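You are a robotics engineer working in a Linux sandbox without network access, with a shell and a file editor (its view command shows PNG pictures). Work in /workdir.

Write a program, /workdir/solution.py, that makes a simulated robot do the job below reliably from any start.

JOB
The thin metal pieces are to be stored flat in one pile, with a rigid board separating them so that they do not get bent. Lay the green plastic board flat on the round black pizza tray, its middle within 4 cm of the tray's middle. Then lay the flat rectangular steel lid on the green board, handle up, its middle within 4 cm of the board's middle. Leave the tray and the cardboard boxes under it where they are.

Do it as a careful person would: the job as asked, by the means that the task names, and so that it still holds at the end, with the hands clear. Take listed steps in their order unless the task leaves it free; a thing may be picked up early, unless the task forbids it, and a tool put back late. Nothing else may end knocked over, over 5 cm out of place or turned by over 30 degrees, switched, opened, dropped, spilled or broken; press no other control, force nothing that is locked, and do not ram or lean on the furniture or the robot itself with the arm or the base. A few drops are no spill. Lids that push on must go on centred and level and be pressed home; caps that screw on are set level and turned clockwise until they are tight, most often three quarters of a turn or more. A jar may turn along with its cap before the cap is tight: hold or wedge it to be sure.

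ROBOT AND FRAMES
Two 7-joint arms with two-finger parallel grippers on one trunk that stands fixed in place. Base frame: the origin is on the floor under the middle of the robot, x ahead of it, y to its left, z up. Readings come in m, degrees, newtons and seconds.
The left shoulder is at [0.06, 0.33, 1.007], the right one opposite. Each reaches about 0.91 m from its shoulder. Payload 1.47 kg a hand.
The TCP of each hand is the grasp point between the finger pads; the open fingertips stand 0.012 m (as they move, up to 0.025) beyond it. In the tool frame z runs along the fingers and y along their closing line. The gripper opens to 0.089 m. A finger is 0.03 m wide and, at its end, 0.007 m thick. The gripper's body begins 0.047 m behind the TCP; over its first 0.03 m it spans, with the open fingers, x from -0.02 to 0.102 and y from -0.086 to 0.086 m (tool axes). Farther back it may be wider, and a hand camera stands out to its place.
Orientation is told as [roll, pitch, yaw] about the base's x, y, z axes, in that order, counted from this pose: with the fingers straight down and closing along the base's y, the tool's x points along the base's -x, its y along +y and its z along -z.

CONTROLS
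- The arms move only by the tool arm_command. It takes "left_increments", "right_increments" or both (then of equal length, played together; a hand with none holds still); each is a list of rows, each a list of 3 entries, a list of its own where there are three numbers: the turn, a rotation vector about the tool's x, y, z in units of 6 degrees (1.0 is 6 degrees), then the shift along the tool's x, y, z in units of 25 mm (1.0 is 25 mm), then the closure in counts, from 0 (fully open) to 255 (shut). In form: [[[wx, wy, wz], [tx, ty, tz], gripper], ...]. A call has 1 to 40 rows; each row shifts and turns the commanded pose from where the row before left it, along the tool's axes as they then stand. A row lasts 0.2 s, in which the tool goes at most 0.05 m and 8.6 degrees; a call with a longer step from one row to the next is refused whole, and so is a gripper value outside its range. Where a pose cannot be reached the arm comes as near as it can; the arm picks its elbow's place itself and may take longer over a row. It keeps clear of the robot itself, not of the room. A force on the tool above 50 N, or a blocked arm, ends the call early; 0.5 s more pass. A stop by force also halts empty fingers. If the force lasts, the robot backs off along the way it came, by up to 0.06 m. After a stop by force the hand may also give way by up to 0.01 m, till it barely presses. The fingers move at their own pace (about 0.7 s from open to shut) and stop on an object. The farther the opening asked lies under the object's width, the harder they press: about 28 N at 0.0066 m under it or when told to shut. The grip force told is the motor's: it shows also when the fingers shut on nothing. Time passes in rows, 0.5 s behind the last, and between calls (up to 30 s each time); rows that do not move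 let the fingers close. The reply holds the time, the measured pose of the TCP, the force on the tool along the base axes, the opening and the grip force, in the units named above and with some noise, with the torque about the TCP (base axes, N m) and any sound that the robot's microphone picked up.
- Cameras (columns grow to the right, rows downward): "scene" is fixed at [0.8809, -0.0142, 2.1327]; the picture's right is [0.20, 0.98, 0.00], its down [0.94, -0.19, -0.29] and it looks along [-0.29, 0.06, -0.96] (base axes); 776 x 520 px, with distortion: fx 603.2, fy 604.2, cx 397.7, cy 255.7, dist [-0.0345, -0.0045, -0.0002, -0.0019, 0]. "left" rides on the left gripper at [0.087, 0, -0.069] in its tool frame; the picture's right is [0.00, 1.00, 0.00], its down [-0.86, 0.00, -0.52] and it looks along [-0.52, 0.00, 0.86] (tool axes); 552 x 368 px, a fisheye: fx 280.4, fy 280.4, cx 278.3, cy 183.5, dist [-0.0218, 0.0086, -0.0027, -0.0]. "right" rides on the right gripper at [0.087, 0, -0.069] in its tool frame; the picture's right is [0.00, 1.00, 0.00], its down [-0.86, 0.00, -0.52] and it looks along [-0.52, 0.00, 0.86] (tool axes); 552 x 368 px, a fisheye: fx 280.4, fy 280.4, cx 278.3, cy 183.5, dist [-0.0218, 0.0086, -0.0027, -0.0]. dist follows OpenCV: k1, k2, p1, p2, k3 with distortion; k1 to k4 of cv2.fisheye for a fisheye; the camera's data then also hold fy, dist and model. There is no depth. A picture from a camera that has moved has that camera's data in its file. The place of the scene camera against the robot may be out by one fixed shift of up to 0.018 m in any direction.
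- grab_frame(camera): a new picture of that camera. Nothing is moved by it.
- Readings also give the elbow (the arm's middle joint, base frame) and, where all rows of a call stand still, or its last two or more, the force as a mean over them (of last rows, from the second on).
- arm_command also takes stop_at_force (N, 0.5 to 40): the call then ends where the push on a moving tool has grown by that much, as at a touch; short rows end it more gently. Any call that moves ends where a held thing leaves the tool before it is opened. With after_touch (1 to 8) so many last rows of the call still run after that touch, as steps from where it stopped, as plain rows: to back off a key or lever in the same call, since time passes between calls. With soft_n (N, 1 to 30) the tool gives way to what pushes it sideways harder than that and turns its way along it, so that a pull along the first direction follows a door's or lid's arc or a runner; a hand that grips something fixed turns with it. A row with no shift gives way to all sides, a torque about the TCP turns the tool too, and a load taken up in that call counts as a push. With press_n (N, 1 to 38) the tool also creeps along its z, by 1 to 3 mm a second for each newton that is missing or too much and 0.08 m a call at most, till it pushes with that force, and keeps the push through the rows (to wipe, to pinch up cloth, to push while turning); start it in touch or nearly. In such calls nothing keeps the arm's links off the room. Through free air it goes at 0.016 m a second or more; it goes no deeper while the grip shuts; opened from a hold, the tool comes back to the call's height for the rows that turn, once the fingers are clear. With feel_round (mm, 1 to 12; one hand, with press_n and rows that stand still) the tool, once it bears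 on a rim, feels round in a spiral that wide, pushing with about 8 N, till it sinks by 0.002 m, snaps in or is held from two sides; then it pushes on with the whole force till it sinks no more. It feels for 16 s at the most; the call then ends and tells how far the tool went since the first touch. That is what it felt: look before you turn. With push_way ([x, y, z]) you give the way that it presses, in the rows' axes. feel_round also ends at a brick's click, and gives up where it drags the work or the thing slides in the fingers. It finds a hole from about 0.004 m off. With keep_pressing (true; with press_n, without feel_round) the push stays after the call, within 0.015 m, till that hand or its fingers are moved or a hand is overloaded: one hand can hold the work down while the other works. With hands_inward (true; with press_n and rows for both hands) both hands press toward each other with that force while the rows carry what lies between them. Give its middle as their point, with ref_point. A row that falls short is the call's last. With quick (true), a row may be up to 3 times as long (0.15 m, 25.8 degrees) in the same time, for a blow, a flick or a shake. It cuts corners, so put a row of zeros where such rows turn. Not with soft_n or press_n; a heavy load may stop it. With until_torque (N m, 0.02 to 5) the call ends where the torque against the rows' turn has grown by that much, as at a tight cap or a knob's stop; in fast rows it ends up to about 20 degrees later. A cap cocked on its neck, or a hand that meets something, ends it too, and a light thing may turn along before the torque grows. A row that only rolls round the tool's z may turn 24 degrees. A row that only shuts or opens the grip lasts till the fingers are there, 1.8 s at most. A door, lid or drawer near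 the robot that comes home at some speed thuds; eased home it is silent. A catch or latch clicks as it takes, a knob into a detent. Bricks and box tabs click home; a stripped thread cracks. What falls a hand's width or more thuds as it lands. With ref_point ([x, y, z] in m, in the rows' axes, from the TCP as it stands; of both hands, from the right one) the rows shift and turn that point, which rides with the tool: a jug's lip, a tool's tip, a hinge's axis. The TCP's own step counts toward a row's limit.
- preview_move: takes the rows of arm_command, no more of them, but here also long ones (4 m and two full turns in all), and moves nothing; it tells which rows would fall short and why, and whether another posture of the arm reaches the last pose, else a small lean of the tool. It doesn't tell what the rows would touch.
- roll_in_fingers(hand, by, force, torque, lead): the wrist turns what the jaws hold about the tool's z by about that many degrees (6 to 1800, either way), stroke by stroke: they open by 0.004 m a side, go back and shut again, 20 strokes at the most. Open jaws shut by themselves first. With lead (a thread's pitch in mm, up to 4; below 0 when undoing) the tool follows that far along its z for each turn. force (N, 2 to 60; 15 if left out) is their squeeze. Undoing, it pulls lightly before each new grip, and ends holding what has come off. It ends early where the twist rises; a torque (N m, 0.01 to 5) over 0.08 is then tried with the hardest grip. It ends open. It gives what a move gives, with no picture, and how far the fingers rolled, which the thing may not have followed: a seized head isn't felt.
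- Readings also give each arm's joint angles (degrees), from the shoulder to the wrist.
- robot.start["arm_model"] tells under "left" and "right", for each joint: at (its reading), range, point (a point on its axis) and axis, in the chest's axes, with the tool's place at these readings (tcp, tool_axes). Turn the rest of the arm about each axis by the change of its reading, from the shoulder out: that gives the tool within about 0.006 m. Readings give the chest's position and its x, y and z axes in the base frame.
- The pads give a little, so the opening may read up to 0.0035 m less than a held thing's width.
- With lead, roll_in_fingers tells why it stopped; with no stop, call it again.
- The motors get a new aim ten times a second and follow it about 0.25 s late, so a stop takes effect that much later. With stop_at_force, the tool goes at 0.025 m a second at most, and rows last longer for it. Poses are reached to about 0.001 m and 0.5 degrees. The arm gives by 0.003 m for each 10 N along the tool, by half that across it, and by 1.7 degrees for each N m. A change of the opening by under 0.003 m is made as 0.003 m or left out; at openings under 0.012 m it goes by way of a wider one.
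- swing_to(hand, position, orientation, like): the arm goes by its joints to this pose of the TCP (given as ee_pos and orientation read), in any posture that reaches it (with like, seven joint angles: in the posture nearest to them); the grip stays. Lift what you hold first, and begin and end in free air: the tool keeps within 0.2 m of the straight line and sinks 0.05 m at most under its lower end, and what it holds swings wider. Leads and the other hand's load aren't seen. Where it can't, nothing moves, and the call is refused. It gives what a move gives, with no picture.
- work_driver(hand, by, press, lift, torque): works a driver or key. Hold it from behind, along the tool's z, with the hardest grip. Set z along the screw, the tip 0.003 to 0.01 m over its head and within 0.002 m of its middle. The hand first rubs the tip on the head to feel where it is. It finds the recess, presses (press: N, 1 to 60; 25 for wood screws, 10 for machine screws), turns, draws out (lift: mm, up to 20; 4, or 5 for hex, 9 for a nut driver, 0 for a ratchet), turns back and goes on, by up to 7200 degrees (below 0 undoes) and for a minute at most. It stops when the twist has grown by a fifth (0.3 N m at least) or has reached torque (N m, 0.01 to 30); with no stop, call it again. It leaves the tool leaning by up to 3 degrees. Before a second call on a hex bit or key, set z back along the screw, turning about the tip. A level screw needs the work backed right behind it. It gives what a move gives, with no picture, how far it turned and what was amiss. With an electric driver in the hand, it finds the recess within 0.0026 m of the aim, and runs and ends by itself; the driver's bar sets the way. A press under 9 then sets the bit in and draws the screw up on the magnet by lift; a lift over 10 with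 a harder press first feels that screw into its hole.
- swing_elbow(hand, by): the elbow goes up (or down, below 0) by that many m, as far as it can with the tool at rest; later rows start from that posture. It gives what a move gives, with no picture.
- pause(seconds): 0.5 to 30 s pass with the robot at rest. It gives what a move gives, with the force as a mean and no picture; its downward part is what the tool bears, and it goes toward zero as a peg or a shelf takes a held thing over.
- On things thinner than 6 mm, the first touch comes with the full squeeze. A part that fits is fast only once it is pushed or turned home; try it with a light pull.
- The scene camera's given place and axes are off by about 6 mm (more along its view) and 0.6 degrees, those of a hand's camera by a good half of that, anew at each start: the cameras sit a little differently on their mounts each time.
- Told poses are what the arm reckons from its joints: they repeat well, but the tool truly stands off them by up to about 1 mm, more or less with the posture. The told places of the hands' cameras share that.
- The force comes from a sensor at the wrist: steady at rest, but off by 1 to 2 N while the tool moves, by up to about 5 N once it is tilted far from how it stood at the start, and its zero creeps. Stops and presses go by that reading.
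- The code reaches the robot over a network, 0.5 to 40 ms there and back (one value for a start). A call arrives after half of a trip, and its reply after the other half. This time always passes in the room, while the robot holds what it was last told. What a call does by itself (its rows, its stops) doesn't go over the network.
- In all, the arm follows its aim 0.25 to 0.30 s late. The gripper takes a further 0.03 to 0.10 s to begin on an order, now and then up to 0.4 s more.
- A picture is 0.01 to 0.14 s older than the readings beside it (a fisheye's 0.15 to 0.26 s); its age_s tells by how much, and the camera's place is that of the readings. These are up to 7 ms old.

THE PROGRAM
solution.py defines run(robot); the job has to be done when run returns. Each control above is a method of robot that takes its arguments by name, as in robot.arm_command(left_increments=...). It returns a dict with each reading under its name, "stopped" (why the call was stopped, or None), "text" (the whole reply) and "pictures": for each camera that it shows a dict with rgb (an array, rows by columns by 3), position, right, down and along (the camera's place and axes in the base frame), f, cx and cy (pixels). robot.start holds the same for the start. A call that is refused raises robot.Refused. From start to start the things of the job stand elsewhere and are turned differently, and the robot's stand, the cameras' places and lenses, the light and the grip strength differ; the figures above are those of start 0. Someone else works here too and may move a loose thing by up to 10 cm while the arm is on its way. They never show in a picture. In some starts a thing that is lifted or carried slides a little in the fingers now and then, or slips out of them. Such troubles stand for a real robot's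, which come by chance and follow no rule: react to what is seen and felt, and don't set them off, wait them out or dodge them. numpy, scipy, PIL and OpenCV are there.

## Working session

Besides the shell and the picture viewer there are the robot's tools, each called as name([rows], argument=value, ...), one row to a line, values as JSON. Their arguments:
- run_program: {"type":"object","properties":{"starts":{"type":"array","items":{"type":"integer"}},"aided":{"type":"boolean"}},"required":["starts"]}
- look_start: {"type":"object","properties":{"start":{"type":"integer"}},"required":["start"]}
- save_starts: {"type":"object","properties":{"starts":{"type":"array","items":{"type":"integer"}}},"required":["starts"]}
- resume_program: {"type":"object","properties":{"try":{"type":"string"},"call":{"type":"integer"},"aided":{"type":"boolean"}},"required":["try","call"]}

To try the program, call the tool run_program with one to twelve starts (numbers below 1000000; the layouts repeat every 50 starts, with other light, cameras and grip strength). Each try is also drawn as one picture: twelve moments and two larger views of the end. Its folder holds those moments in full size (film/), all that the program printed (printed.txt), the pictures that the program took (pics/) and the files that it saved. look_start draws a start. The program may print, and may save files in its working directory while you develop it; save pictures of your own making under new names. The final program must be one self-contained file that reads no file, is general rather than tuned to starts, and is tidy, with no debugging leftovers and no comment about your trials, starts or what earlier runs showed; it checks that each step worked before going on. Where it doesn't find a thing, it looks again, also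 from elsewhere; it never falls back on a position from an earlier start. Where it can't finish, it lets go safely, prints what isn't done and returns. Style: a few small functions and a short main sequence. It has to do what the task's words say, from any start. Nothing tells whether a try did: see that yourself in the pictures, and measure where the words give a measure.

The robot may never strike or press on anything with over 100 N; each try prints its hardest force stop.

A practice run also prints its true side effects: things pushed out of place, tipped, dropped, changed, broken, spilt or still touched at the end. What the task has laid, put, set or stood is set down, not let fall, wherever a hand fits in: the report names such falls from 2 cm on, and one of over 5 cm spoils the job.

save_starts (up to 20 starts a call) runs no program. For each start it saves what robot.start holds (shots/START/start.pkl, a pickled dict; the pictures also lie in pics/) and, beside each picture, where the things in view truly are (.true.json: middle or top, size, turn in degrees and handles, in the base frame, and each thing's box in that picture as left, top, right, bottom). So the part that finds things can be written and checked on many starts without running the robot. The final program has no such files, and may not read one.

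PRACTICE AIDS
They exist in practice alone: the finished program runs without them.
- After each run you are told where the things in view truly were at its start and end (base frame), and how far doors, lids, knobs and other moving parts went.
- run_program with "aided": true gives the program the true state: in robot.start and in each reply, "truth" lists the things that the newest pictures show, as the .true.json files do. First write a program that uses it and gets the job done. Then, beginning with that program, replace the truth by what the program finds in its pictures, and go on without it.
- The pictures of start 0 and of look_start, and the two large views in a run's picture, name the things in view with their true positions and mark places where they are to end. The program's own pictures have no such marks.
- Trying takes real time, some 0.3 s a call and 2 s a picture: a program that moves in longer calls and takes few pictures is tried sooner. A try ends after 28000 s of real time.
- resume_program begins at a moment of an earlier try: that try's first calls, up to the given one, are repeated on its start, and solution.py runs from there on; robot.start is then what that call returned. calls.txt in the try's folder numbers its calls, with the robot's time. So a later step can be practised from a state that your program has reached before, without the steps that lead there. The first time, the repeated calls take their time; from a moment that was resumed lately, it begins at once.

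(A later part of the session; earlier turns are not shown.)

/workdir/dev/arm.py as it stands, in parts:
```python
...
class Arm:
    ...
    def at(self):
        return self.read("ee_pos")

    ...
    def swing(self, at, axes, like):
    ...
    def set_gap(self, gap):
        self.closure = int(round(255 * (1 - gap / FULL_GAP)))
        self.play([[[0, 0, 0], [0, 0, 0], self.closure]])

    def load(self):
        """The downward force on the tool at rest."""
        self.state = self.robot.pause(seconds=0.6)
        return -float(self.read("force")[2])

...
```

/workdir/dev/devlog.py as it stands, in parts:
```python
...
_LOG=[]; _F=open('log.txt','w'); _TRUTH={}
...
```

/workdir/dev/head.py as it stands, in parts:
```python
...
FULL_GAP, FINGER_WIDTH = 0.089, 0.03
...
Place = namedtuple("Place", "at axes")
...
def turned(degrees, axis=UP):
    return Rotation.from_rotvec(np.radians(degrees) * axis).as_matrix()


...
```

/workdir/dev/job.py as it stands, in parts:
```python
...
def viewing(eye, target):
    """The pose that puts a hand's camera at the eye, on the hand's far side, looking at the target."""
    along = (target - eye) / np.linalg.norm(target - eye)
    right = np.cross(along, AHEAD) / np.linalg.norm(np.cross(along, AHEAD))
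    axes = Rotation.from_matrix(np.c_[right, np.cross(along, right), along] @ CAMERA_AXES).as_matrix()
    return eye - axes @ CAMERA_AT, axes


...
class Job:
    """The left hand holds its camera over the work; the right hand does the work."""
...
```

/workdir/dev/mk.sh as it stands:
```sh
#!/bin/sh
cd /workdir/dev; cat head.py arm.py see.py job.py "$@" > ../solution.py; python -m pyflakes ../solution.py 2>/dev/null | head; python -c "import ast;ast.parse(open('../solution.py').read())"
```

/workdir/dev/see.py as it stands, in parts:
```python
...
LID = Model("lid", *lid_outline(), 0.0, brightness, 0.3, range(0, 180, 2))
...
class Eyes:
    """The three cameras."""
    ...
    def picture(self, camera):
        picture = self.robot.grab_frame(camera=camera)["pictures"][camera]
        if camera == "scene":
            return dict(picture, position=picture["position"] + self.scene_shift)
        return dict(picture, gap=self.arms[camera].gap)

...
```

```bash
cd /workdir; ls runs/012_start53 runs/012_start64; find runs/012_start53 -name 'log*'; grep -E "see#|PRINT" runs/012_start53/log.txt | head -30 | cut -c1-170; echo; cut -c1-175 runs/012_start64/log.txt
```

```text
runs/012_start53:
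calls.txt
film
film.png
log.pkl
log.txt
pics
printed.txt
solution.py

runs/012_start64:
calls.txt
film
film.png
log.pkl
log.txt
pics
printed.txt
solution.py
runs/012_start53/log.txt
runs/012_start53/log.pkl
      see#0 scene tray 1.00 [0.719, -0.113, 0.984] yaw 0 tilt 0 err [-1, -3, 6] 0.0 true [0.72, -0.11, 0.969] tilt 0
      see#1 scene board 0.85 [0.679, 0.245, 1.004] yaw -89 tilt 0 err [-1, -2, 6] -0.2 true [0.68, 0.247, 0.989] tilt 0
      see#2 left tray 0.85 [0.723, -0.108, 0.974] yaw 1 tilt 0 err [3, 2, -4] 0.0 true [0.72, -0.11, 0.969] tilt 0
      see#3 left board 0.83 [0.684, 0.249, 0.995] yaw -89 tilt 0 err [4, 2, -3] -0.3 true [0.68, 0.247, 0.989] tilt 0
      see#4 scene tray 1.00 [0.719, -0.114, 0.983] yaw 2 tilt 0 err [-1, -4, 5] 0.0 true [0.72, -0.11, 0.969] tilt 0
      see#5 left board 0.83 [0.684, 0.25, 0.995] yaw -89 tilt 0 err [4, 3, -3] -0.4 true [0.68, 0.247, 0.989] tilt 0
      see#6 left board 0.82 [0.684, 0.25, 0.995] yaw -89 tilt 0 err [4, 3, -3] -0.4 true [0.68, 0.247, 0.989] tilt 0
      see#7 left board 0.83 [0.684, 0.25, 0.995] yaw -89 tilt 0 err [4, 3, -3] -0.4 true [0.68, 0.247, 0.989] tilt 0
      see#8 left tray 0.82 [0.722, -0.106, 0.973] yaw 1 tilt 0 err [2, 4, -5] 0.0 true [0.72, -0.11, 0.969] tilt 0
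      see#9 left board 0.83 [0.683, 0.25, 1.017] yaw -89 tilt 0 err [3, 3, -3] -0.2 true [0.68, 0.247, 1.011] tilt 1
      see#10 left board 0.74 [0.647, -0.109, 1.014] yaw 90 tilt 0 err [2, 2, -6] -0.4 true [0.645, -0.111, 1.011] tilt 1
      see#11 left board 0.75 [0.649, -0.107, 0.991] yaw -90 tilt 0 err [3, 1, -4] 0.0 true [0.646, -0.108, 0.986] tilt 0
      see#12 left board 0.75 [0.649, -0.107, 0.991] yaw -90 tilt 0 err [3, 1, -4] 0.0 true [0.646, -0.108, 0.986] tilt 0
      see#13 left board 0.75 [0.649, -0.107, 0.991] yaw -90 tilt 0 err [3, 1, -4] 0.0 true [0.646, -0.108, 0.986] tilt 0
      see#14 left board 0.95 [0.724, -0.107, 0.988] yaw 90 tilt 0 err [3, 0, -7] -0.2 true [0.721, -0.107, 0.986] tilt 0
      see#15 left board 0.95 [0.724, -0.107, 0.989] yaw 90 tilt 0 err [3, 0, -6] -0.2 true [0.721, -0.107, 0.986] tilt 0
      see#16 scene lid 0.41 [0.774, -0.187, 0.875] yaw -90 tilt 0 err [116, 191, -10] -88.9 true [0.658, -0.378, 0.898] tilt 0
      see#16 scene lid 0.64 [0.645, 0.256, 1.044] yaw -89 tilt 0 err [-13, 634, 159] -88.4 true [0.658, -0.378, 0.898] tilt 0
PRINT carry_lid: the right arm cannot swing to [0.552 0.256 1.145]: it found no way there; nothing moved
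      see#17 left board 0.95 [0.724, -0.107, 0.989] yaw 90 tilt 0 err [3, 0, -6] -0.2 true [0.721, -0.107, 0.986] tilt 0
      see#18 scene lid 0.52 [0.577, -0.1, 0.952] yaw 83 tilt 0 err [-81, 278, 67] 84.3 true [0.658, -0.378, 0.898] tilt 0
      see#18 scene lid 0.63 [0.646, 0.256, 1.044] yaw -89 tilt 0 err [-12, 634, 159] -88.3 true [0.658, -0.378, 0.898] tilt 0
PRINT carry_lid: the right arm cannot swing to [0.552 0.256 1.145]: it found no way there; nothing moved
      see#19 left board 0.95 [0.724, -0.107, 0.989] yaw 90 tilt 0 err [3, 0, -6] -0.2 true [0.721, -0.107, 0.986] tilt 0
      see#20 scene lid 0.46 [0.566, -0.148, 0.887] yaw 87 tilt 0 err [-92, 230, 2] 87.6 true [0.658, -0.378, 0.898] tilt 0
      see#20 scene lid 0.64 [0.646, 0.257, 1.048] yaw -89 tilt 0 err [-12, 635, 163] -88.1 true [0.658, -0.378, 0.898] tilt 0
PRINT carry_lid: the right arm cannot swing to [0.552 0.257 1.145]: it found no way there; nothing moved
      see#21 left board 0.95 [0.724, -0.107, 0.988] yaw 90 tilt 0 err [3, 0, -7] -0.2 true [0.721, -0.107, 0.986] tilt 0
      see#22 scene lid 0.53 [0.575, -0.103, 0.946] yaw 84 tilt 0 err [-83, 275, 61] 84.6 true [0.658, -0.378, 0.898] tilt 0
      see#22 scene lid 0.65 [0.642, 0.249, 1.02] yaw -90 tilt 0 err [-16, 627, 135] -88.5 true [0.658, -0.378, 0.898] tilt 0

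      see#0 scene tray 0.93 [0.67, -0.064, 0.992] yaw 0 tilt 0 err [0, -4, 14] 0.0 true [0.67, -0.06, 0.969] tilt 0
      see#1 scene board 0.88 [0.628, 0.294, 1.018] yaw -89 tilt 0 err [-3, -3, 20] -0.5 true [0.631, 0.297, 0.989] tilt 0
   swing 4.4 l [0.526, 0.2045, 1.3181] F [0.8, 0.1, 0.1] M [-0.02, 0.12, -0.08] gap 0.0888 q [0, -11, 12, 80, 5, 80, 15]  
      see#2 left tray 0.78 [0.669, -0.063, 0.974] yaw 1 tilt 0 err [-1, -3, -4] 0.0 true [0.67, -0.06, 0.969] tilt 0
      see#3 left board 0.83 [0.632, 0.293, 0.995] yaw -90 tilt 0 err [1, -4, -3] -1.0 true [0.631, 0.297, 0.989] tilt 0
      see#4 scene tray 0.94 [0.67, -0.064, 0.992] yaw 0 tilt 0 err [0, -4, 14] 0.0 true [0.67, -0.06, 0.969] tilt 0
      see#5 left board 0.83 [0.632, 0.294, 0.993] yaw 90 tilt 0 err [1, -3, -5] -1.3 true [0.631, 0.297, 0.989] tilt 0
   swing 9.0 r [0.4632, 0.2645, 1.1039] F [0.3, 1.2, -0.5] M [0.0, -0.07, -0.16] gap 0.0888 q [69, 27, 2, 92, -106, 65, 32]  
   arm_c 9.9 r [0.463, 0.2642, 1.1048] F [0.3, 0.9, -0.5] M [0.01, -0.06, -0.13] gap 0.0699 q [69, 27, 2, 92, -106, 65, 32]  
      see#6 left board 0.82 [0.632, 0.294, 0.994] yaw 90 tilt 0 err [1, -3, -4] -1.2 true [0.631, 0.297, 0.989] tilt 0
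   arm_c 11.7 r [0.463, 0.2646, 0.9841] F [-0.1, 1.0, -0.3] M [0.0, -0.04, -0.14] gap 0.0699 q [70, 37, 1, 94, -111, 70, 45]  
      see#7 left board 0.83 [0.632, 0.293, 0.994] yaw 90 tilt 0 err [1, -4, -4] -1.1 true [0.631, 0.297, 0.989] tilt 0
   arm_c 14.8 r [0.5222, 0.2732, 0.9845] F [-0.3, 0.9, -0.3] M [-0.02, -0.03, -0.12] gap 0.0699 q [66, 43, 0, 85, -112, 64, 43]  
   arm_c 18.3 r [0.5226, 0.2736, 0.9631] F [-0.6, 0.5, 0.7] M [0.0, -0.12, -0.15] gap 0.0705 q [66, 45, 0, 84, -113, 65, 45] stopped in row 15 (right hand): the force on the t
   arm_c 19.4 r [0.5213, 0.2736, 0.9886] F [-0.1, 1.2, -0.1] M [-0.01, -0.02, -0.18] gap 0.0699 q [66, 42, 0, 85, -113, 63, 43]  
   pause 20.6 r [0.5214, 0.2737, 0.989] F [-0.1, 0.9, -0.5] M [-0.01, -0.07, -0.12] gap 0.0699 q [66, 42, 0, 85, -113, 63, 43]  
   arm_c 21.8 r [0.5214, 0.2737, 0.9891] F [-0.2, 0.7, 0.1] M [-0.01, 0.05, -0.16] gap 0.0181 q [66, 42, 0, 85, -113, 63, 43]  
   arm_c 23.9 r [0.5208, 0.2743, 1.0126] F [-0.2, 0.8, -9.7] M [-0.16, 0.76, 0.03] gap 0.0181 q [65, 40, 0, 85, -111, 62, 40]  
   pause 25.1 r [0.5214, 0.2736, 1.0127] F [-0.3, 1.2, -9.1] M [-0.21, 0.92, -0.19] gap 0.0181 q [65, 40, 0, 85, -111, 62, 40]  
      see#8 left tray 0.77 [0.668, -0.064, 0.973] yaw 1 tilt 0 err [-2, -4, -5] 0.0 true [0.67, -0.06, 0.969] tilt 0
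      see#9 left board 0.82 [0.631, 0.293, 1.015] yaw -90 tilt 0 err [1, -4, -4] -0.7 true [0.63, 0.297, 1.01] tilt 1
   arm_c 32.7 r [0.4826, -0.0832, 1.0139] F [-0.3, 1.1, -8.9] M [-0.22, 0.97, -0.16] gap 0.0181 q [54, -14, -10, 156, -139, 60, 64]  
      see#10 left board 0.71 [0.589, -0.067, 1.014] yaw 90 tilt 0 err [-3, -6, -7] -0.3 true [0.592, -0.061, 1.012] tilt 1
   arm_c 33.6 r [0.4864, -0.0807, 1.014] F [0.0, 0.9, -9.0] M [-0.21, 0.93, -0.11] gap 0.0181 q [53, -14, -10, 155, -140, 60, 64]  
   arm_c 37.8 r [0.4868, -0.08, 0.9862] F [0.5, 0.6, -3.7] M [-0.16, 0.55, -0.1] gap 0.0181 q [54, -7, -9, 156, -141, 66, 70] stopped in row 18 (right hand): the force on the 
   pause 38.9 r [0.4868, -0.0799, 0.9863] F [0.0, 0.8, -3.8] M [-0.1, 0.31, -0.12] gap 0.0181 q [54, -8, -9, 156, -141, 66, 70]  
   arm_c 41.1 r [0.4865, -0.0796, 0.9846] F [0.0, 1.0, -0.5] M [-0.01, -0.06, -0.15] gap 0.0316 q [53, -8, -9, 155, -141, 64, 69]  
   pause 42.2 r [0.4864, -0.0797, 0.9845] F [0.2, 1.1, -0.4] M [-0.01, -0.04, -0.14] gap 0.0316 q [53, -8, -9, 155, -141, 64, 69]  
   arm_c 46.0 r [0.4271, -0.091, 1.1361] F [0.2, 1.0, -0.5] M [0.0, -0.06, -0.13] gap 0.0316 q [54, -40, -6, 157, -121, 48, 36]  
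      see#11 left board 0.75 [0.594, -0.064, 0.989] yaw 90 tilt 0 err [-2, -7, -6] -0.0 true [0.596, -0.057, 0.986] tilt 0
      see#12 left board 0.76 [0.594, -0.063, 0.99] yaw 90 tilt 0 err [-2, -6, -5] -0.1 true [0.596, -0.057, 0.986] tilt 0
   swing 49.4 r [0.4243, -0.0634, 1.135] F [0.1, -0.1, -0.4] M [0.01, 0.03, 0.0] gap 0.0316 q [41, -4, -4, 94, 0, 90, 37]  
   arm_c 50.6 r [0.4243, -0.0634, 1.1348] F [0.3, -0.3, -0.4] M [0.04, 0.06, 0.0] gap 0.0888 q [41, -4, -4, 94, 0, 90, 37]  
      see#13 left board 0.75 [0.594, -0.063, 0.99] yaw 90 tilt 0 err [-2, -6, -5] -0.1 true [0.596, -0.057, 0.986] tilt 0
   arm_c 52.5 r [0.4239, -0.0631, 0.9963] F [0.1, 0.1, 0.3] M [-0.03, 0.02, 0.0] gap 0.0888 q [40, -4, -3, 117, 0, 68, 36]  
   arm_c 57.3 r [0.5265, -0.0653, 0.996] F [-2.9, 0.6, 0.5] M [-0.05, 0.01, 0.03] gap 0.0888 q [35, 12, -6, 97, 2, 71, 28]  
   arm_c 58.2 r [0.5068, -0.0654, 0.9959] F [0.1, -0.1, -0.1] M [0.03, 0.02, 0.0] gap 0.0888 q [36, 8, -6, 102, 1, 69, 30]  
   pause 59.4 r [0.5069, -0.0653, 0.9958] F [0.4, 0.0, -0.3] M [0.0, 0.06, 0.0] gap 0.0888 q [36, 8, -6, 102, 1, 69, 30]  
   arm_c 62.0 r [0.498, -0.065, 1.135] F [0.1, 0.2, -0.4] M [-0.03, 0.0, 0.0] gap 0.0888 q [35, 9, -5, 79, 0, 92, 31]  
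      see#14 left board 0.91 [0.664, -0.066, 0.991] yaw 89 tilt 0 err [-3, -6, -4] -0.6 true [0.667, -0.06, 0.986] tilt 0
      see#15 left board 0.86 [0.664, -0.066, 0.991] yaw 89 tilt 0 err [-3, -6, -4] -0.6 true [0.667, -0.06, 0.986] tilt 0
      see#16 scene lid 0.70 [0.617, -0.446, 0.887] yaw -57 tilt 0 err [-6, 0, 2] -0.2 true [0.623, -0.446, 0.898] tilt 0
      see#16 scene lid 0.53 [0.472, -0.076, 0.993] yaw 89 tilt 0 err [-151, 370, 108] -33.6 true [0.623, -0.446, 0.898] tilt 0
   swing 64.7 r [0.4974, -0.4466, 1.1453] F [0.1, 0.3, -0.3] M [-0.05, 0.01, -0.01] gap 0.0888 q [-19, -15, -4, 109, 18, 74, 31]  
   arm_c 65.9 r [0.4976, -0.4465, 1.1449] F [0.0, 0.4, -0.4] M [-0.05, -0.01, -0.01] gap 0.0448 q [-19, -15, -4, 109, 18, 74, 31]  
   arm_c 67.7 r [0.5734, -0.474, 1.0434] F [0.0, 0.3, -0.6] M [-0.05, -0.03, -0.01] gap 0.0448 q [-18, 1, -4, 108, 21, 60, 26]  
      see#17 scene lid 0.79 [0.622, -0.46, 0.871] yaw -57 tilt 0 err [-1, -14, -14] -0.1 true [0.623, -0.446, 0.898] tilt 0
      see#18 right lid 0.54 [0.623, -0.445, 0.889] yaw -58 tilt 0 err [0, 1, 4] -1.0 true [0.623, -0.446, 0.898] tilt 0
   arm_c 69.5 r [0.6078, -0.4539, 0.962] F [-0.8, 0.6, 0.0] M [-0.09, -0.11, -0.05] gap 0.0448 q [-16, 8, -2, 113, 24, 46, 26]  
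   preview every row is in reach
   arm_c 74.1 r [0.6183, -0.4476, 0.9255] F [-0.2, 0.8, 0.0] M [-0.12, -0.04, -0.05] gap 0.0448 q [-15, 12, -1, 114, 25, 42, 25]  
   arm_c 74.9 r [0.6172, -0.4481, 0.9285] F [-0.4, 0.3, -0.7] M [-0.04, -0.08, -0.03] gap 0.0448 q [-15, 12, -1, 114, 26, 43, 24]  
   arm_c 76.1 r [0.6171, -0.4481, 0.9286] F [-0.4, 0.3, -0.7] M [-0.04, -0.08, -0.03] gap 0.0157 q [-15, 12, -1, 114, 26, 43, 24]  
   arm_c 78.6 r [0.6231, -0.4448, 0.9134] F [-0.3, 0.4, 0.1] M [-0.08, -0.07, -0.03] gap 0.0157 q [-15, 14, -1, 113, 26, 41, 24] stopped in row 10 (right hand): the force on t
   arm_c 79.4 r [0.6228, -0.4446, 0.9156] F [-0.2, 0.8, -0.3] M [-0.1, -0.03, -0.04] gap 0.0157 q [-15, 14, -1, 114, 26, 40, 24]  
   pause 80.5 r [0.6228, -0.4446, 0.9154] F [-0.3, 0.9, -0.6] M [-0.11, -0.06, -0.04] gap 0.0157 q [-15, 14, -1, 114, 26, 40, 24]  
   arm_c 81.5 r [0.623, -0.445, 0.9149] F [-0.3, 0.7, -0.4] M [-0.1, -0.03, -0.04] gap 0.0076 q [-15, 14, -1, 114, 26, 40, 24]  
   arm_c 82.9 r [0.623, -0.4452, 0.9307] F [-0.2, 0.3, -2.5] M [-0.03, -0.05, -0.02] gap 0.0076 q [-15, 13, -2, 113, 25, 42, 25]  
   pause 84.0 r [0.623, -0.445, 0.9306] F [0.1, 0.3, -2.7] M [-0.02, 0.0, -0.01] gap 0.0076 q [-15, 13, -2, 113, 25, 42, 25]  
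   arm_c 85.2 r [0.5871, -0.4441, 0.9304] F [-0.5, 0.8, -2.8] M [-0.09, -0.09, -0.06] gap 0.0076 q [-15, 6, -2, 120, 26, 41, 23]  
   arm_c 88.0 r [0.5885, -0.4441, 1.0609] F [-0.3, 0.0, -2.8] M [0.0, -0.08, 0.0] gap 0.0076 q [-15, 0, -3, 106, 19, 60, 32]  
   arm_c 95.2 r [0.5876, -0.0665, 1.0613] F [-0.1, 0.2, -2.5] M [-0.04, -0.03, -0.01] gap 0.0076 q [7, 7, 25, 100, -17, 55, 129]  
   arm_c 97.1 r [0.6642, -0.0662, 1.0608] F [-0.1, 0.3, -2.5] M [-0.04, -0.04, 0.0] gap 0.0076 q [9, 22, 22, 81, -22, 60, 128]  
   arm_c 101.6 r [0.6644, -0.0657, 1.0304] F [-0.6, 0.1, -1.7] M [-0.03, -0.04, -0.01] gap 0.0076 q [10, 22, 21, 85, -23, 56, 129] stopped in row 19 (right hand): the force on
   pause 102.7 r [0.6648, -0.0659, 1.0304] F [0.2, -0.1, -1.1] M [0.0, -0.06, -0.03] gap 0.0076 q [10, 23, 21, 85, -22, 56, 129]  
   arm_c 103.7 r [0.6648, -0.0658, 1.0305] F [-0.2, 0.4, -0.6] M [-0.08, -0.05, -0.02] gap 0.0216 q [10, 23, 21, 85, -22, 56, 129]  
   pause 104.8 r [0.6648, -0.0658, 1.0303] F [-0.2, 0.3, -0.6] M [-0.05, -0.05, -0.01] gap 0.0216 q [10, 23, 21, 85, -22, 56, 129]  
   arm_c 108.4 r [0.496, -0.0651, 1.1345] F [0.3, 0.3, -0.8] M [-0.06, 0.0, -0.01] gap 0.0216 q [11, -8, 24, 104, -10, 66, 129]  
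      see#19 scene lid 0.94 [0.668, -0.07, 0.998] yaw 88 tilt 0 err [1, -3, -2] -0.4 true [0.667, -0.067, 1.013] tilt 0
      see#20 left board 0.77 [0.664, -0.066, 0.994] yaw 89 tilt 0 err [-3, -6, -1] -0.7 true [0.667, -0.06, 0.986] tilt 0
PRINT The board lies on the tray and the lid on the board.
```

```bash
cd /workdir; python - <<'E'
import pickle
from PIL import Image
L=pickle.load(open('runs/012_start53/log.pkl','rb'))
a=Image.fromarray(L[0]['pic']['rgb']); b=Image.fromarray(L[16]['pic']['rgb'])
M=Image.new('RGB',(1400,600)); M.paste(a.crop((100,180,520,520)).resize((700,567),Image.LANCZOS),(0,0)); M.paste(b.crop((100,180,520,520)).resize((700,567),Image.LANCZOS),(700,0)); M.save('pics/v.png')
E
```

```text
(no output)
```

View /workdir/pics/v.png

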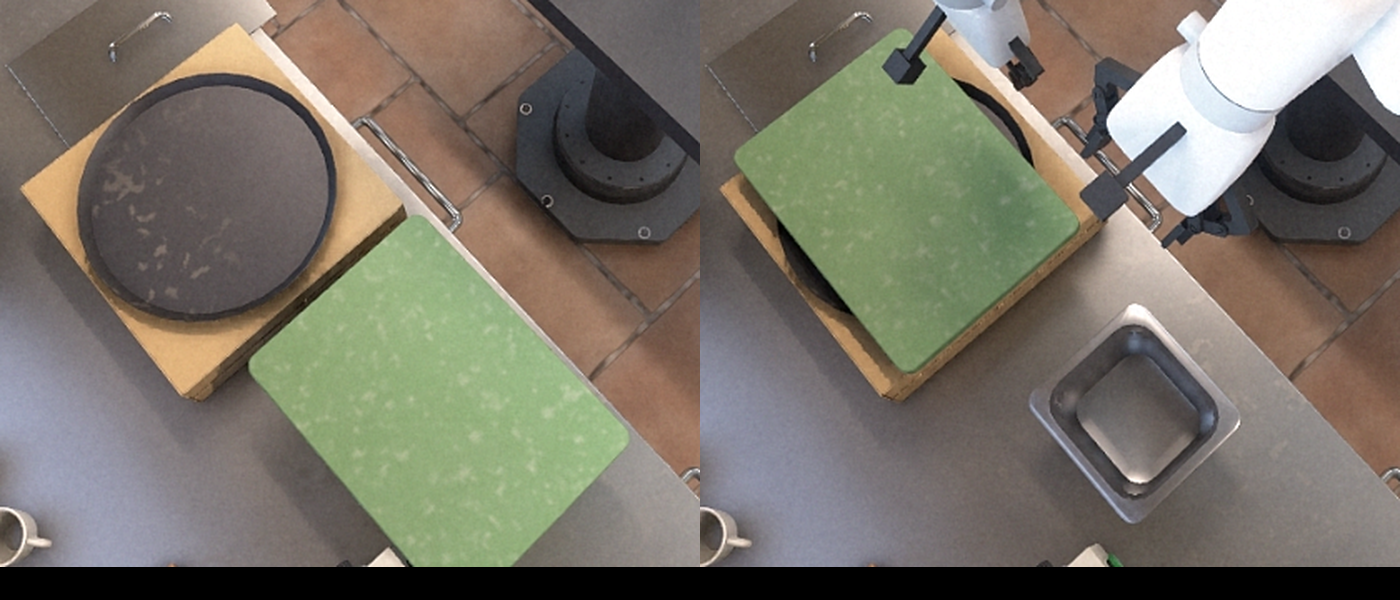

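```bash
cd /workdir/dev; cat > collect.py <<'E'

def _true_lid(job,cams):
    out=None
    for c in cams:
        job.eyes.picture(c); e=_LOG[-1]; e['gap']=job.eyes.arms[c].gap if c!='scene' else None; e['shift']=job.eyes.scene_shift.copy() if c=='scene' else np.zeros(3); e['tag']=_TAG[0]
        e['board']=tuple(job.board); e['tray']=tuple(job.tray)
        for t in e['truth']:
            if t['name']=='pan lid': out=t
    return Place(np.array(out['centre'])-[0,0,.013],turned(out['yaw']+90))
_TAG=['']
def _find_lid(self):
    _TAG[0]='first'; _true_lid(self,['scene'])
    spot=self.tray.at+[-0.13,-0.37,-0.08]
    self.arm.set_gap(FULL_GAP)
    self.arm.swing(*viewing(spot+[0,0,0.4],spot+[-0.03,0,0]),[-10,-15,0,105,0,80,-10])
    _TAG[0]='over'; return _true_lid(self,['scene','right'])
Job.find_lid=_find_lid
_follow=Eyes.follow
def _f(self,model,cams,place):
    if model is LID:
        _TAG[0]='hover' if place.at[2]<.95 else 'end'
        return _true_lid(_JOB[0],['scene','right'] if place.at[2]<.95 else ['scene','left'])
    return _follow(self,model,cams,place)
Eyes.follow=_f
_JOB=[]; _init=Job.__init__
def _i(self,r): _init(self,r); _JOB.append(self)
Job.__init__=_i
E
./mk.sh devlog.py collect.py
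```

```text
(no output)
```

run_program(starts=[50,51,52,53,54,55,56,57,60,67,69,78], aided=true)

```text
start 50: the program ran to its end; ended at 110 s after 75 calls; force stops 0; side effects: none; picture: runs/013_start50/film.png
truly, at the start (base frame, m): prep board middle [0.681, 0.347, 0.989], turned 91.0 degrees; pizza tray middle [0.72, -0.01, 0.969], turned 90.0 degrees; pan lid middle [0.658, -0.373, 0.898], turned 25.0 degrees; pizza box middle [0.72, -0.01, 0.94], turned 90.0 degrees; pizza box middle [0.72, -0.01, 0.9], turned 90.0 degrees
truly, at the end (base frame, m): prep board middle [0.718, -0.007, 0.986], turned 90.0 degrees; pizza tray middle [0.721, -0.01, 0.969], turned 90.0 degrees; pan lid middle [0.722, -0.009, 1.013], turned 0.0 degrees; pizza box middle [0.721, -0.01, 0.94], turned 90.0 degrees; pizza box middle [0.72, -0.01, 0.9], turned 90.0 degrees; small steel pan middle [0.688, 0.35, 0.93], turned 90.0 degrees; cup drawer middle [0.663, 0.07, 0.734], slid to 0.0 (shut 0.0, open 0.32); water urn tap lever middle [0.865, -0.32, 1.053], turned to 0.0 degrees (shut 0.0, open 60.0)
truly, parts that move: cup drawer slides from 0 (shut) to 320 (open) mm: 0 at the start, 0 to 0 on the way, 0 at the end; label printer roll cover turns from 0 (shut) to 100 (open) degrees: 0 at the start, 0 to 0 on the way, 0 at the end; water urn tap lever turns from 0 (shut) to 60 (open) degrees: 0 at the start, 0 to 0 on the way, 0 at the end; water urn heat dial turns from 180 (shut) to 0 (open) degrees: 180 at the start, 180 to 180 on the way, 180 at the end; garnish drawer slides from 0 (shut) to 320 (open) mm: 0 at the start, 0 to 0 on the way, 0 at the end
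The board lies on the tray and the lid on the board.

start 51: the program ran to its end; ended at 111 s after 75 calls; force stops 0; side effects: none; picture: runs/013_start51/film.png
truly, at the start (base frame, m): prep board middle [0.681, 0.347, 0.989], turned 91.0 degrees; pizza tray middle [0.72, -0.01, 0.969], turned 90.0 degrees; pan lid middle [0.727, -0.386, 0.898], turned 9.0 degrees; pizza box middle [0.72, -0.01, 0.94], turned 90.0 degrees; pizza box middle [0.72, -0.01, 0.9], turned 90.0 degrees
truly, at the end (base frame, m): prep board middle [0.72, -0.005, 0.986], turned 90.0 degrees; pizza tray middle [0.721, -0.01, 0.969], turned 90.0 degrees; pan lid middle [0.725, -0.009, 1.013], turned 0.0 degrees; pizza box middle [0.721, -0.01, 0.94], turned 90.0 degrees; pizza box middle [0.72, -0.01, 0.9], turned 90.0 degrees; small steel pan middle [0.688, 0.35, 0.93], turned 90.0 degrees; cup drawer middle [0.663, 0.07, 0.734], slid to 0.0 (shut 0.0, open 0.32)
truly, parts that move: label printer print button slides from 0 (shut) to 4 (open) mm: -0 at the start, -0 to -0 on the way, -0 at the end; cup drawer slides from 0 (shut) to 320 (open) mm: 0 at the start, 0 to 0 on the way, 0 at the end; label printer roll cover turns from 0 (shut) to 100 (open) degrees: 0 at the start, 0 to 0 on the way, 0 at the end; water urn tap lever turns from 0 (shut) to 60 (open) degrees: 0 at the start, 0 to 0 on the way, 0 at the end; water urn heat dial turns from 180 (shut) to 0 (open) degrees: 180 at the start, 180 to 180 on the way, 180 at the end; garnish drawer slides from 0 (shut) to 320 (open) mm: 0 at the start, 0 to 0 on the way, 0 at the end
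The board lies on the tray and the lid on the board.

start 52: the program ran to its end; ended at 173 s after 126 calls; force stops 0; side effects: none; picture: runs/013_start52/film.png
truly, at the start (base frame, m): prep board middle [0.681, 0.297, 0.989], turned 91.0 degrees; pizza tray middle [0.72, -0.06, 0.969], turned 90.0 degrees; pan lid middle [0.638, -0.4, 0.898], turned 1.0 degrees; pizza box middle [0.72, -0.06, 0.94], turned 90.0 degrees
truly, at the end (base frame, m): prep board middle [0.724, -0.058, 0.986], turned 90.0 degrees; pizza tray middle [0.721, -0.06, 0.969], turned 90.0 degrees; pan lid middle [0.731, -0.053, 1.013], turned -1.0 degrees; pizza box middle [0.721, -0.06, 0.94], turned 90.0 degrees; pizza box middle [0.72, -0.06, 0.9], turned 90.0 degrees; small steel pan middle [0.688, 0.3, 0.93], turned 90.0 degrees; cup drawer middle [0.663, 0.02, 0.734], slid to 0.0 (shut 0.0, open 0.32); water urn tap lever middle [0.865, -0.37, 1.053], turned to 0.0 degrees (shut 0.0, open 60.0)
truly, parts that move: label printer roll cover turns from 0 (shut) to 100 (open) degrees: 0 at the start, 0 to 0 on the way, 0 at the end; cup drawer slides from 0 (shut) to 320 (open) mm: 0 at the start, 0 to 0 on the way, 0 at the end; label scale tare button slides from 0 (shut) to 2 (open) mm: -0 at the start, -0 to -0 on the way, -0 at the end; ramekin drawer slides from 0 (shut) to 320 (open) mm: 0 at the start, 0 to 0 on the way, 0 at the end; water urn tap lever turns from 0 (shut) to 60 (open) degrees: 0 at the start, 0 to 0 on the way, 0 at the end; water urn heat dial turns from 180 (shut) to 0 (open) degrees: 180 at the start, 180 to 180 on the way, 180 at the end; garnish drawer slides from 0 (shut) to 320 (open) mm: 0 at the start, 0 to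 0 on the way, 0 at the end
carry_lid: the fingers closed to 0.0000 m, not to 0.008 m
carry_lid: nothing came up with the hand
The board lies on the tray and the lid on the board.

start 53: the program ran to its end; ended at 106 s after 75 calls; force stops 0; side effects: none; picture: runs/013_start53/film.png
truly, at the start (base frame, m): prep board middle [0.68, 0.247, 0.989], turned 91.0 degrees; pizza tray middle [0.72, -0.11, 0.969], turned 90.0 degrees; pan lid middle [0.658, -0.378, 0.898], turned 89.0 degrees; pizza box middle [0.72, -0.11, 0.94], turned 90.0 degrees
truly, at the end (base frame, m): prep board middle [0.723, -0.108, 0.986], turned 90.0 degrees; pizza tray middle [0.721, -0.11, 0.969], turned 90.0 degrees; pan lid middle [0.728, -0.11, 1.013], turned -1.0 degrees; pizza box middle [0.721, -0.11, 0.94], turned 90.0 degrees; pizza box middle [0.72, -0.11, 0.9], turned 90.0 degrees; small steel pan middle [0.688, 0.25, 0.93], turned 90.0 degrees; cup drawer middle [0.663, -0.03, 0.734], slid to 0.0 (shut 0.0, open 0.32); water urn tap lever middle [0.865, -0.42, 1.053], turned to 0.0 degrees (shut 0.0, open 60.0)
truly, parts that move: label printer roll cover turns from 0 (shut) to 100 (open) degrees: 0 at the start, 0 to 0 on the way, 0 at the end; cup drawer slides from 0 (shut) to 320 (open) mm: 0 at the start, 0 to 0 on the way, 0 at the end; label scale tare button slides from 0 (shut) to 2 (open) mm: -0 at the start, -0 to -0 on the way, -0 at the end; ramekin drawer slides from 0 (shut) to 320 (open) mm: 0 at the start, 0 to 0 on the way, 0 at the end; water urn heat dial turns from 180 (shut) to 0 (open) degrees: 180 at the start, 180 to 180 on the way, 180 at the end; water urn tap lever turns from 0 (shut) to 60 (open) degrees: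 0 at the start, 0 to 0 on the way, 0 at the end; garnish drawer slides from 0 (shut) to 320 (open) mm: 0 at the start, 0 to 0 on the way, 0 at the end
The board lies on the tray and the lid on the board.

start 54: the program ran to its end; ended at 110 s after 75 calls; force stops 0; side effects: none; picture: runs/013_start54/film.png
truly, at the start (base frame, m): prep board middle [0.581, 0.297, 0.989], turned 91.0 degrees; pizza tray middle [0.62, -0.06, 0.969], turned 90.0 degrees; pan lid middle [0.613, -0.417, 0.898], turned 11.0 degrees; pizza box middle [0.62, -0.06, 0.94], turned 90.0 degrees; pizza box middle [0.62, -0.06, 0.9], turned 90.0 degrees
truly, at the end (base frame, m): prep board middle [0.621, -0.058, 0.986], turned 90.0 degrees; pizza tray middle [0.621, -0.06, 0.969], turned 90.0 degrees; pan lid middle [0.624, -0.059, 1.013], turned -1.0 degrees; pizza box middle [0.621, -0.06, 0.94], turned 90.0 degrees; pizza box middle [0.62, -0.06, 0.9], turned 90.0 degrees; small steel pan middle [0.588, 0.3, 0.93], turned 90.0 degrees; cup drawer middle [0.563, 0.02, 0.734], slid to 0.0 (shut 0.0, open 0.32); water urn tap lever middle [0.765, -0.37, 1.053], turned to 0.0 degrees (shut 0.0, open 60.0)
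truly, parts that move: label printer roll cover turns from 0 (shut) to 100 (open) degrees: 0 at the start, 0 to 0 on the way, 0 at the end; cup drawer slides from 0 (shut) to 320 (open) mm: 0 at the start, 0 to 0 on the way, 0 at the end; label scale tare button slides from 0 (shut) to 2 (open) mm: -0 at the start, -0 to -0 on the way, -0 at the end; ramekin drawer slides from 0 (shut) to 320 (open) mm: 0 at the start, 0 to 0 on the way, 0 at the end; water urn tap lever turns from 0 (shut) to 60 (open) degrees: 0 at the start, 0 to 0 on the way, 0 at the end; water urn heat dial turns from 180 (shut) to 0 (open) degrees: 180 at the start, 180 to 180 on the way, 180 at the end; garnish drawer slides from 0 (shut) to 320 (open) mm: 0 at the start, 0 to 0 on the way, 0 at the end
The board lies on the tray and the lid on the board.

start 55: the program ran to its end; ended at 172 s after 125 calls; force stops 0; side effects: none; picture: runs/013_start55/film.png
truly, at the start (base frame, m): prep board middle [0.631, 0.347, 0.989], turned 91.0 degrees; pizza tray middle [0.67, -0.01, 0.969], turned 90.0 degrees; pan lid middle [0.572, -0.378, 0.898], turned -9.0 degrees; pizza box middle [0.67, -0.01, 0.94], turned 90.0 degrees; pizza box middle [0.67, -0.01, 0.9], turned 90.0 degrees
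truly, at the end (base frame, m): prep board middle [0.671, -0.002, 0.986], turned 90.0 degrees; pizza tray middle [0.671, -0.01, 0.969], turned 90.0 degrees; pan lid middle [0.679, -0.012, 1.013], turned 0.0 degrees; pizza box middle [0.671, -0.01, 0.94], turned 90.0 degrees; pizza box middle [0.67, -0.01, 0.9], turned 90.0 degrees; small steel pan middle [0.638, 0.35, 0.93], turned 90.0 degrees; cup drawer middle [0.613, 0.07, 0.734], slid to 0.0 (shut 0.0, open 0.32); water urn tap lever middle [0.815, -0.32, 1.053], turned to 0.0 degrees (shut 0.0, open 60.0)
truly, parts that move: cup drawer slides from 0 (shut) to 320 (open) mm: 0 at the start, 0 to 0 on the way, 0 at the end; label printer roll cover turns from 0 (shut) to 100 (open) degrees: 0 at the start, 0 to 0 on the way, 0 at the end; water urn tap lever turns from 0 (shut) to 60 (open) degrees: 0 at the start, 0 to 0 on the way, 0 at the end; water urn heat dial turns from 180 (shut) to 0 (open) degrees: 180 at the start, 180 to 180 on the way, 180 at the end; garnish drawer slides from 0 (shut) to 320 (open) mm: 0 at the start, 0 to 0 on the way, 0 at the end; radio volume knob turns from 0 (shut) to 270 (open) degrees: 0 at the start, 0 to 0 on the way, 0 at the end
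carry_lid: the right hand did not get to [ 0.572 -0.377  1.061]: stopped in row 5 (right hand): the held thing left the tool; the commanded pose is no
carry_lid: the fingers closed to 0.0000 m, not to 0.008 m
The board lies on the tray and the lid on the board.

start 56: the program ran to its end; ended at 169 s after 129 calls; force stops 0; side effects: none; picture: runs/013_start56/film.png
truly, at the start (base frame, m): prep board middle [0.63, 0.247, 0.989], turned 91.0 degrees; pizza tray middle [0.67, -0.11, 0.969], turned 90.0 degrees; pan lid middle [0.585, -0.486, 0.898], turned -165.0 degrees; pizza box middle [0.67, -0.11, 0.94], turned 90.0 degrees; small steel pan middle [0.638, 0.25, 0.93], turned 90.0 degrees; pizza box middle [0.67, -0.11, 0.9], turned 90.0 degrees
truly, at the end (base frame, m): prep board middle [0.678, -0.106, 0.986], turned 90.0 degrees; pizza tray middle [0.671, -0.11, 0.969], turned 90.0 degrees; pan lid middle [0.688, -0.101, 1.013], turned -179.0 degrees; pizza box middle [0.671, -0.11, 0.94], turned 90.0 degrees; pizza box middle [0.67, -0.11, 0.9], turned 90.0 degrees; small steel pan middle [0.638, 0.25, 0.93], turned 90.0 degrees; cup drawer middle [0.613, -0.03, 0.734], slid to 0.0 (shut 0.0, open 0.32); water urn tap lever middle [0.815, -0.42, 1.053], turned to 0.0 degrees (shut 0.0, open 60.0)
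truly, parts that move: label printer print button slides from 0 (shut) to 4 (open) mm: -0 at the start, -0 to -0 on the way, -0 at the end; label printer roll cover turns from 0 (shut) to 100 (open) degrees: 0 at the start, 0 to 0 on the way, 0 at the end; cup drawer slides from 0 (shut) to 320 (open) mm: 0 at the start, 0 to 0 on the way, 0 at the end; label scale tare button slides from 0 (shut) to 2 (open) mm: -0 at the start, -0 to -0 on the way, -0 at the end; ramekin drawer slides from 0 (shut) to 320 (open) mm: 0 at the start, 0 to 0 on the way, 0 at the end; water urn tap lever turns from 0 (shut) to 60 (open) degrees: 0 at the start, 0 to 0 on the way, 0 at the end; water urn heat dial turns from 180 (shut) to 0 (open) degrees: 180 at the start, 180 to 180 on the way, 180 at the end; garnish drawer slides from 0 (shut) to 320 (open) mm: 0 at the start, 0 to 0 on the way, 0 at the end
carry_lid: the right hand did not get to [ 0.583 -0.494  1.061]: stopped in row 6 (right hand): the held thing left the tool; the commanded pose is no
carry_lid: the right hand did not get to [ 0.586 -0.493  1.061]: stopped in row 8 (right hand): the held thing left the tool; the commanded pose is no
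The board lies on the tray and the lid on the board.

start 57: the program ran to its end; ended at 112 s after 75 calls; force stops 0; side effects: none; picture: runs/013_start57/film.png
truly, at the start (base frame, m): prep board middle [0.631, 0.297, 0.989], turned 91.0 degrees; pizza tray middle [0.67, -0.06, 0.969], turned 90.0 degrees; pan lid middle [0.669, -0.422, 0.898], turned -6.0 degrees; pizza box middle [0.67, -0.06, 0.94], turned 90.0 degrees; pizza box middle [0.67, -0.06, 0.9], turned 90.0 degrees; small steel pan middle [0.638, 0.3, 0.93], turned 90.0 degrees
truly, at the end (base frame, m): prep board middle [0.67, -0.057, 0.986], turned 90.0 degrees; pizza tray middle [0.671, -0.06, 0.969], turned 90.0 degrees; pan lid middle [0.675, -0.057, 1.013], turned -1.0 degrees; pizza box middle [0.671, -0.06, 0.94], turned 90.0 degrees; pizza box middle [0.67, -0.06, 0.9], turned 90.0 degrees; small steel pan middle [0.638, 0.3, 0.93], turned 90.0 degrees; cup drawer middle [0.613, 0.02, 0.734], slid to 0.0 (shut 0.0, open 0.32); water urn tap lever middle [0.815, -0.37, 1.053], turned to 0.0 degrees (shut 0.0, open 60.0)
truly, parts that move: label printer roll cover turns from 0 (shut) to 100 (open) degrees: 0 at the start, 0 to 0 on the way, 0 at the end; cup drawer slides from 0 (shut) to 320 (open) mm: 0 at the start, 0 to 0 on the way, 0 at the end; label scale tare button slides from 0 (shut) to 2 (open) mm: -0 at the start, -0 to -0 on the way, -0 at the end; ramekin drawer slides from 0 (shut) to 320 (open) mm: 0 at the start, 0 to 0 on the way, 0 at the end; water urn tap lever turns from 0 (shut) to 60 (open) degrees: 0 at the start, 0 to 0 on the way, 0 at the end; water urn heat dial turns from 180 (shut) to 0 (open) degrees: 180 at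 the start, 180 to 180 on the way, 180 at the end; garnish drawer slides from 0 (shut) to 320 (open) mm: 0 at the start, 0 to 0 on the way, 0 at the end
The board lies on the tray and the lid on the board.

start 60: the program ran to its end; ended at 136 s after 98 calls; force stops 0; side effects: none; picture: runs/013_start60/film.png
truly, at the start (base frame, m): prep board middle [0.58, 0.347, 0.989], turned 91.0 degrees; pizza tray middle [0.62, -0.01, 0.969], turned 90.0 degrees; pan lid middle [0.558, -0.303, 0.898], turned -90.0 degrees; pizza box middle [0.62, -0.01, 0.94], turned 90.0 degrees; pizza box middle [0.62, -0.01, 0.9], turned 90.0 degrees
truly, at the end (base frame, m): prep board middle [0.62, -0.007, 0.986], turned 90.0 degrees; pizza tray middle [0.621, -0.01, 0.969], turned 90.0 degrees; pan lid middle [0.625, -0.014, 1.013], turned 0.0 degrees; pizza box middle [0.621, -0.01, 0.94], turned 90.0 degrees; pizza box middle [0.62, -0.01, 0.9], turned 90.0 degrees; small steel pan middle [0.588, 0.35, 0.93], turned 90.0 degrees; cup drawer middle [0.563, 0.07, 0.734], slid to 0.0 (shut 0.0, open 0.32); water urn tap lever middle [0.765, -0.32, 1.053], turned to 0.0 degrees (shut 0.0, open 60.0)
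truly, parts that move: label printer print button slides from 0 (shut) to 4 (open) mm: -0 at the start, -0 to -0 on the way, -0 at the end; cup drawer slides from 0 (shut) to 320 (open) mm: 0 at the start, 0 to 0 on the way, 0 at the end; label printer roll cover turns from 0 (shut) to 100 (open) degrees: 0 at the start, 0 to 0 on the way, 0 at the end; water urn tap lever turns from 0 (shut) to 60 (open) degrees: 0 at the start, 0 to 0 on the way, 0 at the end; water urn heat dial turns from 180 (shut) to 0 (open) degrees: 180 at the start, 180 to 180 on the way, 180 at the end; garnish drawer slides from 0 (shut) to 320 (open) mm: 0 at the start, 0 to 0 on the way, 0 at the end
carry_lid: the fingers closed to 0.0000 m, not to 0.008 m
The board lies on the tray and the lid on the board.

start 67: the program ran to its end; ended at 109 s after 75 calls; force stops 0; side effects: none; picture: runs/013_start67/film.png
truly, at the start (base frame, m): prep board middle [0.681, 0.347, 0.989], turned 91.0 degrees; pizza tray middle [0.72, -0.01, 0.969], turned 90.0 degrees; pan lid middle [0.659, -0.388, 0.898], turned -69.0 degrees; pizza box middle [0.72, -0.01, 0.94], turned 90.0 degrees
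truly, at the end (base frame, m): prep board middle [0.721, -0.008, 0.986], turned 90.0 degrees; pizza tray middle [0.721, -0.01, 0.969], turned 90.0 degrees; pan lid middle [0.726, -0.003, 1.013], turned 0.0 degrees; pizza box middle [0.721, -0.01, 0.94], turned 90.0 degrees; pizza box middle [0.72, -0.01, 0.9], turned 90.0 degrees; small steel pan middle [0.688, 0.35, 0.93], turned 90.0 degrees; cup drawer middle [0.663, 0.07, 0.734], slid to 0.0 (shut 0.0, open 0.32); water urn tap lever middle [0.865, -0.32, 1.053], turned to 0.0 degrees (shut 0.0, open 60.0)
truly, parts that move: label printer print button slides from 0 (shut) to 4 (open) mm: -0 at the start, -0 to -0 on the way, -0 at the end; label printer roll cover turns from 0 (shut) to 100 (open) degrees: 0 at the start, 0 to 0 on the way, 0 at the end; cup drawer slides from 0 (shut) to 320 (open) mm: 0 at the start, 0 to 0 on the way, 0 at the end; water urn tap lever turns from 0 (shut) to 60 (open) degrees: 0 at the start, 0 to 0 on the way, 0 at the end; water urn heat dial turns from 180 (shut) to 0 (open) degrees: 180 at the start, 180 to 180 on the way, 180 at the end; garnish drawer slides from 0 (shut) to 320 (open) mm: 0 at the start, 0 to 0 on the way, 0 at the end
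The board lies on the tray and the lid on the board.

start 69: the program ran to its end; ended at 110 s after 75 calls; force stops 0; side effects: none; picture: runs/013_start69/film.png
truly, at the start (base frame, m): prep board middle [0.681, 0.297, 0.989], turned 91.0 degrees; pizza tray middle [0.72, -0.06, 0.969], turned 90.0 degrees; pan lid middle [0.66, -0.456, 0.898], turned 107.0 degrees; pizza box middle [0.72, -0.06, 0.94], turned 90.0 degrees
truly, at the end (base frame, m): prep board middle [0.722, -0.057, 0.986], turned 90.0 degrees; pizza tray middle [0.721, -0.06, 0.969], turned 90.0 degrees; pan lid middle [0.727, -0.047, 1.013], turned -179.0 degrees; pizza box middle [0.721, -0.06, 0.94], turned 90.0 degrees; pizza box middle [0.72, -0.06, 0.9], turned 90.0 degrees; small steel pan middle [0.688, 0.3, 0.93], turned 90.0 degrees; cup drawer middle [0.663, 0.02, 0.734], slid to 0.0 (shut 0.0, open 0.32)
truly, parts that move: label printer roll cover turns from 0 (shut) to 100 (open) degrees: 0 at the start, 0 to 0 on the way, 0 at the end; cup drawer slides from 0 (shut) to 320 (open) mm: 0 at the start, 0 to 0 on the way, 0 at the end; label scale tare button slides from 0 (shut) to 2 (open) mm: -0 at the start, -0 to -0 on the way, -0 at the end; ramekin drawer slides from 0 (shut) to 320 (open) mm: 0 at the start, 0 to 0 on the way, 0 at the end; water urn tap lever turns from 0 (shut) to 60 (open) degrees: 0 at the start, 0 to 0 on the way, 0 at the end; water urn heat dial turns from 180 (shut) to 0 (open) degrees: 180 at the start, 180 to 180 on the way, 180 at the end; garnish drawer slides from 0 (shut) to 320 (open) mm: 0 at the start, 0 to 0 on the way, 0 at the end
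The board lies on the tray and the lid on the board.

start 78: the program ran to its end; ended at 110 s after 75 calls; force stops 0; side effects: none; picture: runs/013_start78/film.png
truly, at the start (base frame, m): prep board middle [0.68, 0.247, 0.989], turned 91.0 degrees; pizza tray middle [0.72, -0.11, 0.969], turned 90.0 degrees; pan lid middle [0.664, -0.528, 0.898], turned -94.0 degrees
truly, at the end (base frame, m): prep board middle [0.725, -0.104, 0.986], turned 90.0 degrees; pizza tray middle [0.722, -0.11, 0.969], turned 90.0 degrees; pan lid middle [0.735, -0.112, 1.013], turned 0.0 degrees; pizza box middle [0.721, -0.11, 0.94], turned 90.0 degrees; pizza box middle [0.72, -0.11, 0.9], turned 90.0 degrees; small steel pan middle [0.688, 0.25, 0.93], turned 90.0 degrees; cup drawer middle [0.663, -0.03, 0.734], slid to 0.0 (shut 0.0, open 0.32)
truly, parts that move: label printer roll cover turns from 0 (shut) to 100 (open) degrees: 0 at the start, 0 to 0 on the way, 0 at the end; cup drawer slides from 0 (shut) to 320 (open) mm: 0 at the start, 0 to 0 on the way, 0 at the end; label scale tare button slides from 0 (shut) to 2 (open) mm: -0 at the start, -0 to -0 on the way, -0 at the end; ramekin drawer slides from 0 (shut) to 320 (open) mm: 0 at the start, 0 to 0 on the way, 0 at the end; water urn heat dial turns from 180 (shut) to 0 (open) degrees: 180 at the start, 180 to 180 on the way, 180 at the end; water urn tap lever turns from 0 (shut) to 60 (open) degrees: 0 at the start, 0 to 0 on the way, 0 at the end; garnish drawer slides from 0 (shut) to 320 (open) mm: 0 at the start, 0 to 0 on the way, 0 at the end
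The board lies on the tray and the lid on the board.
```

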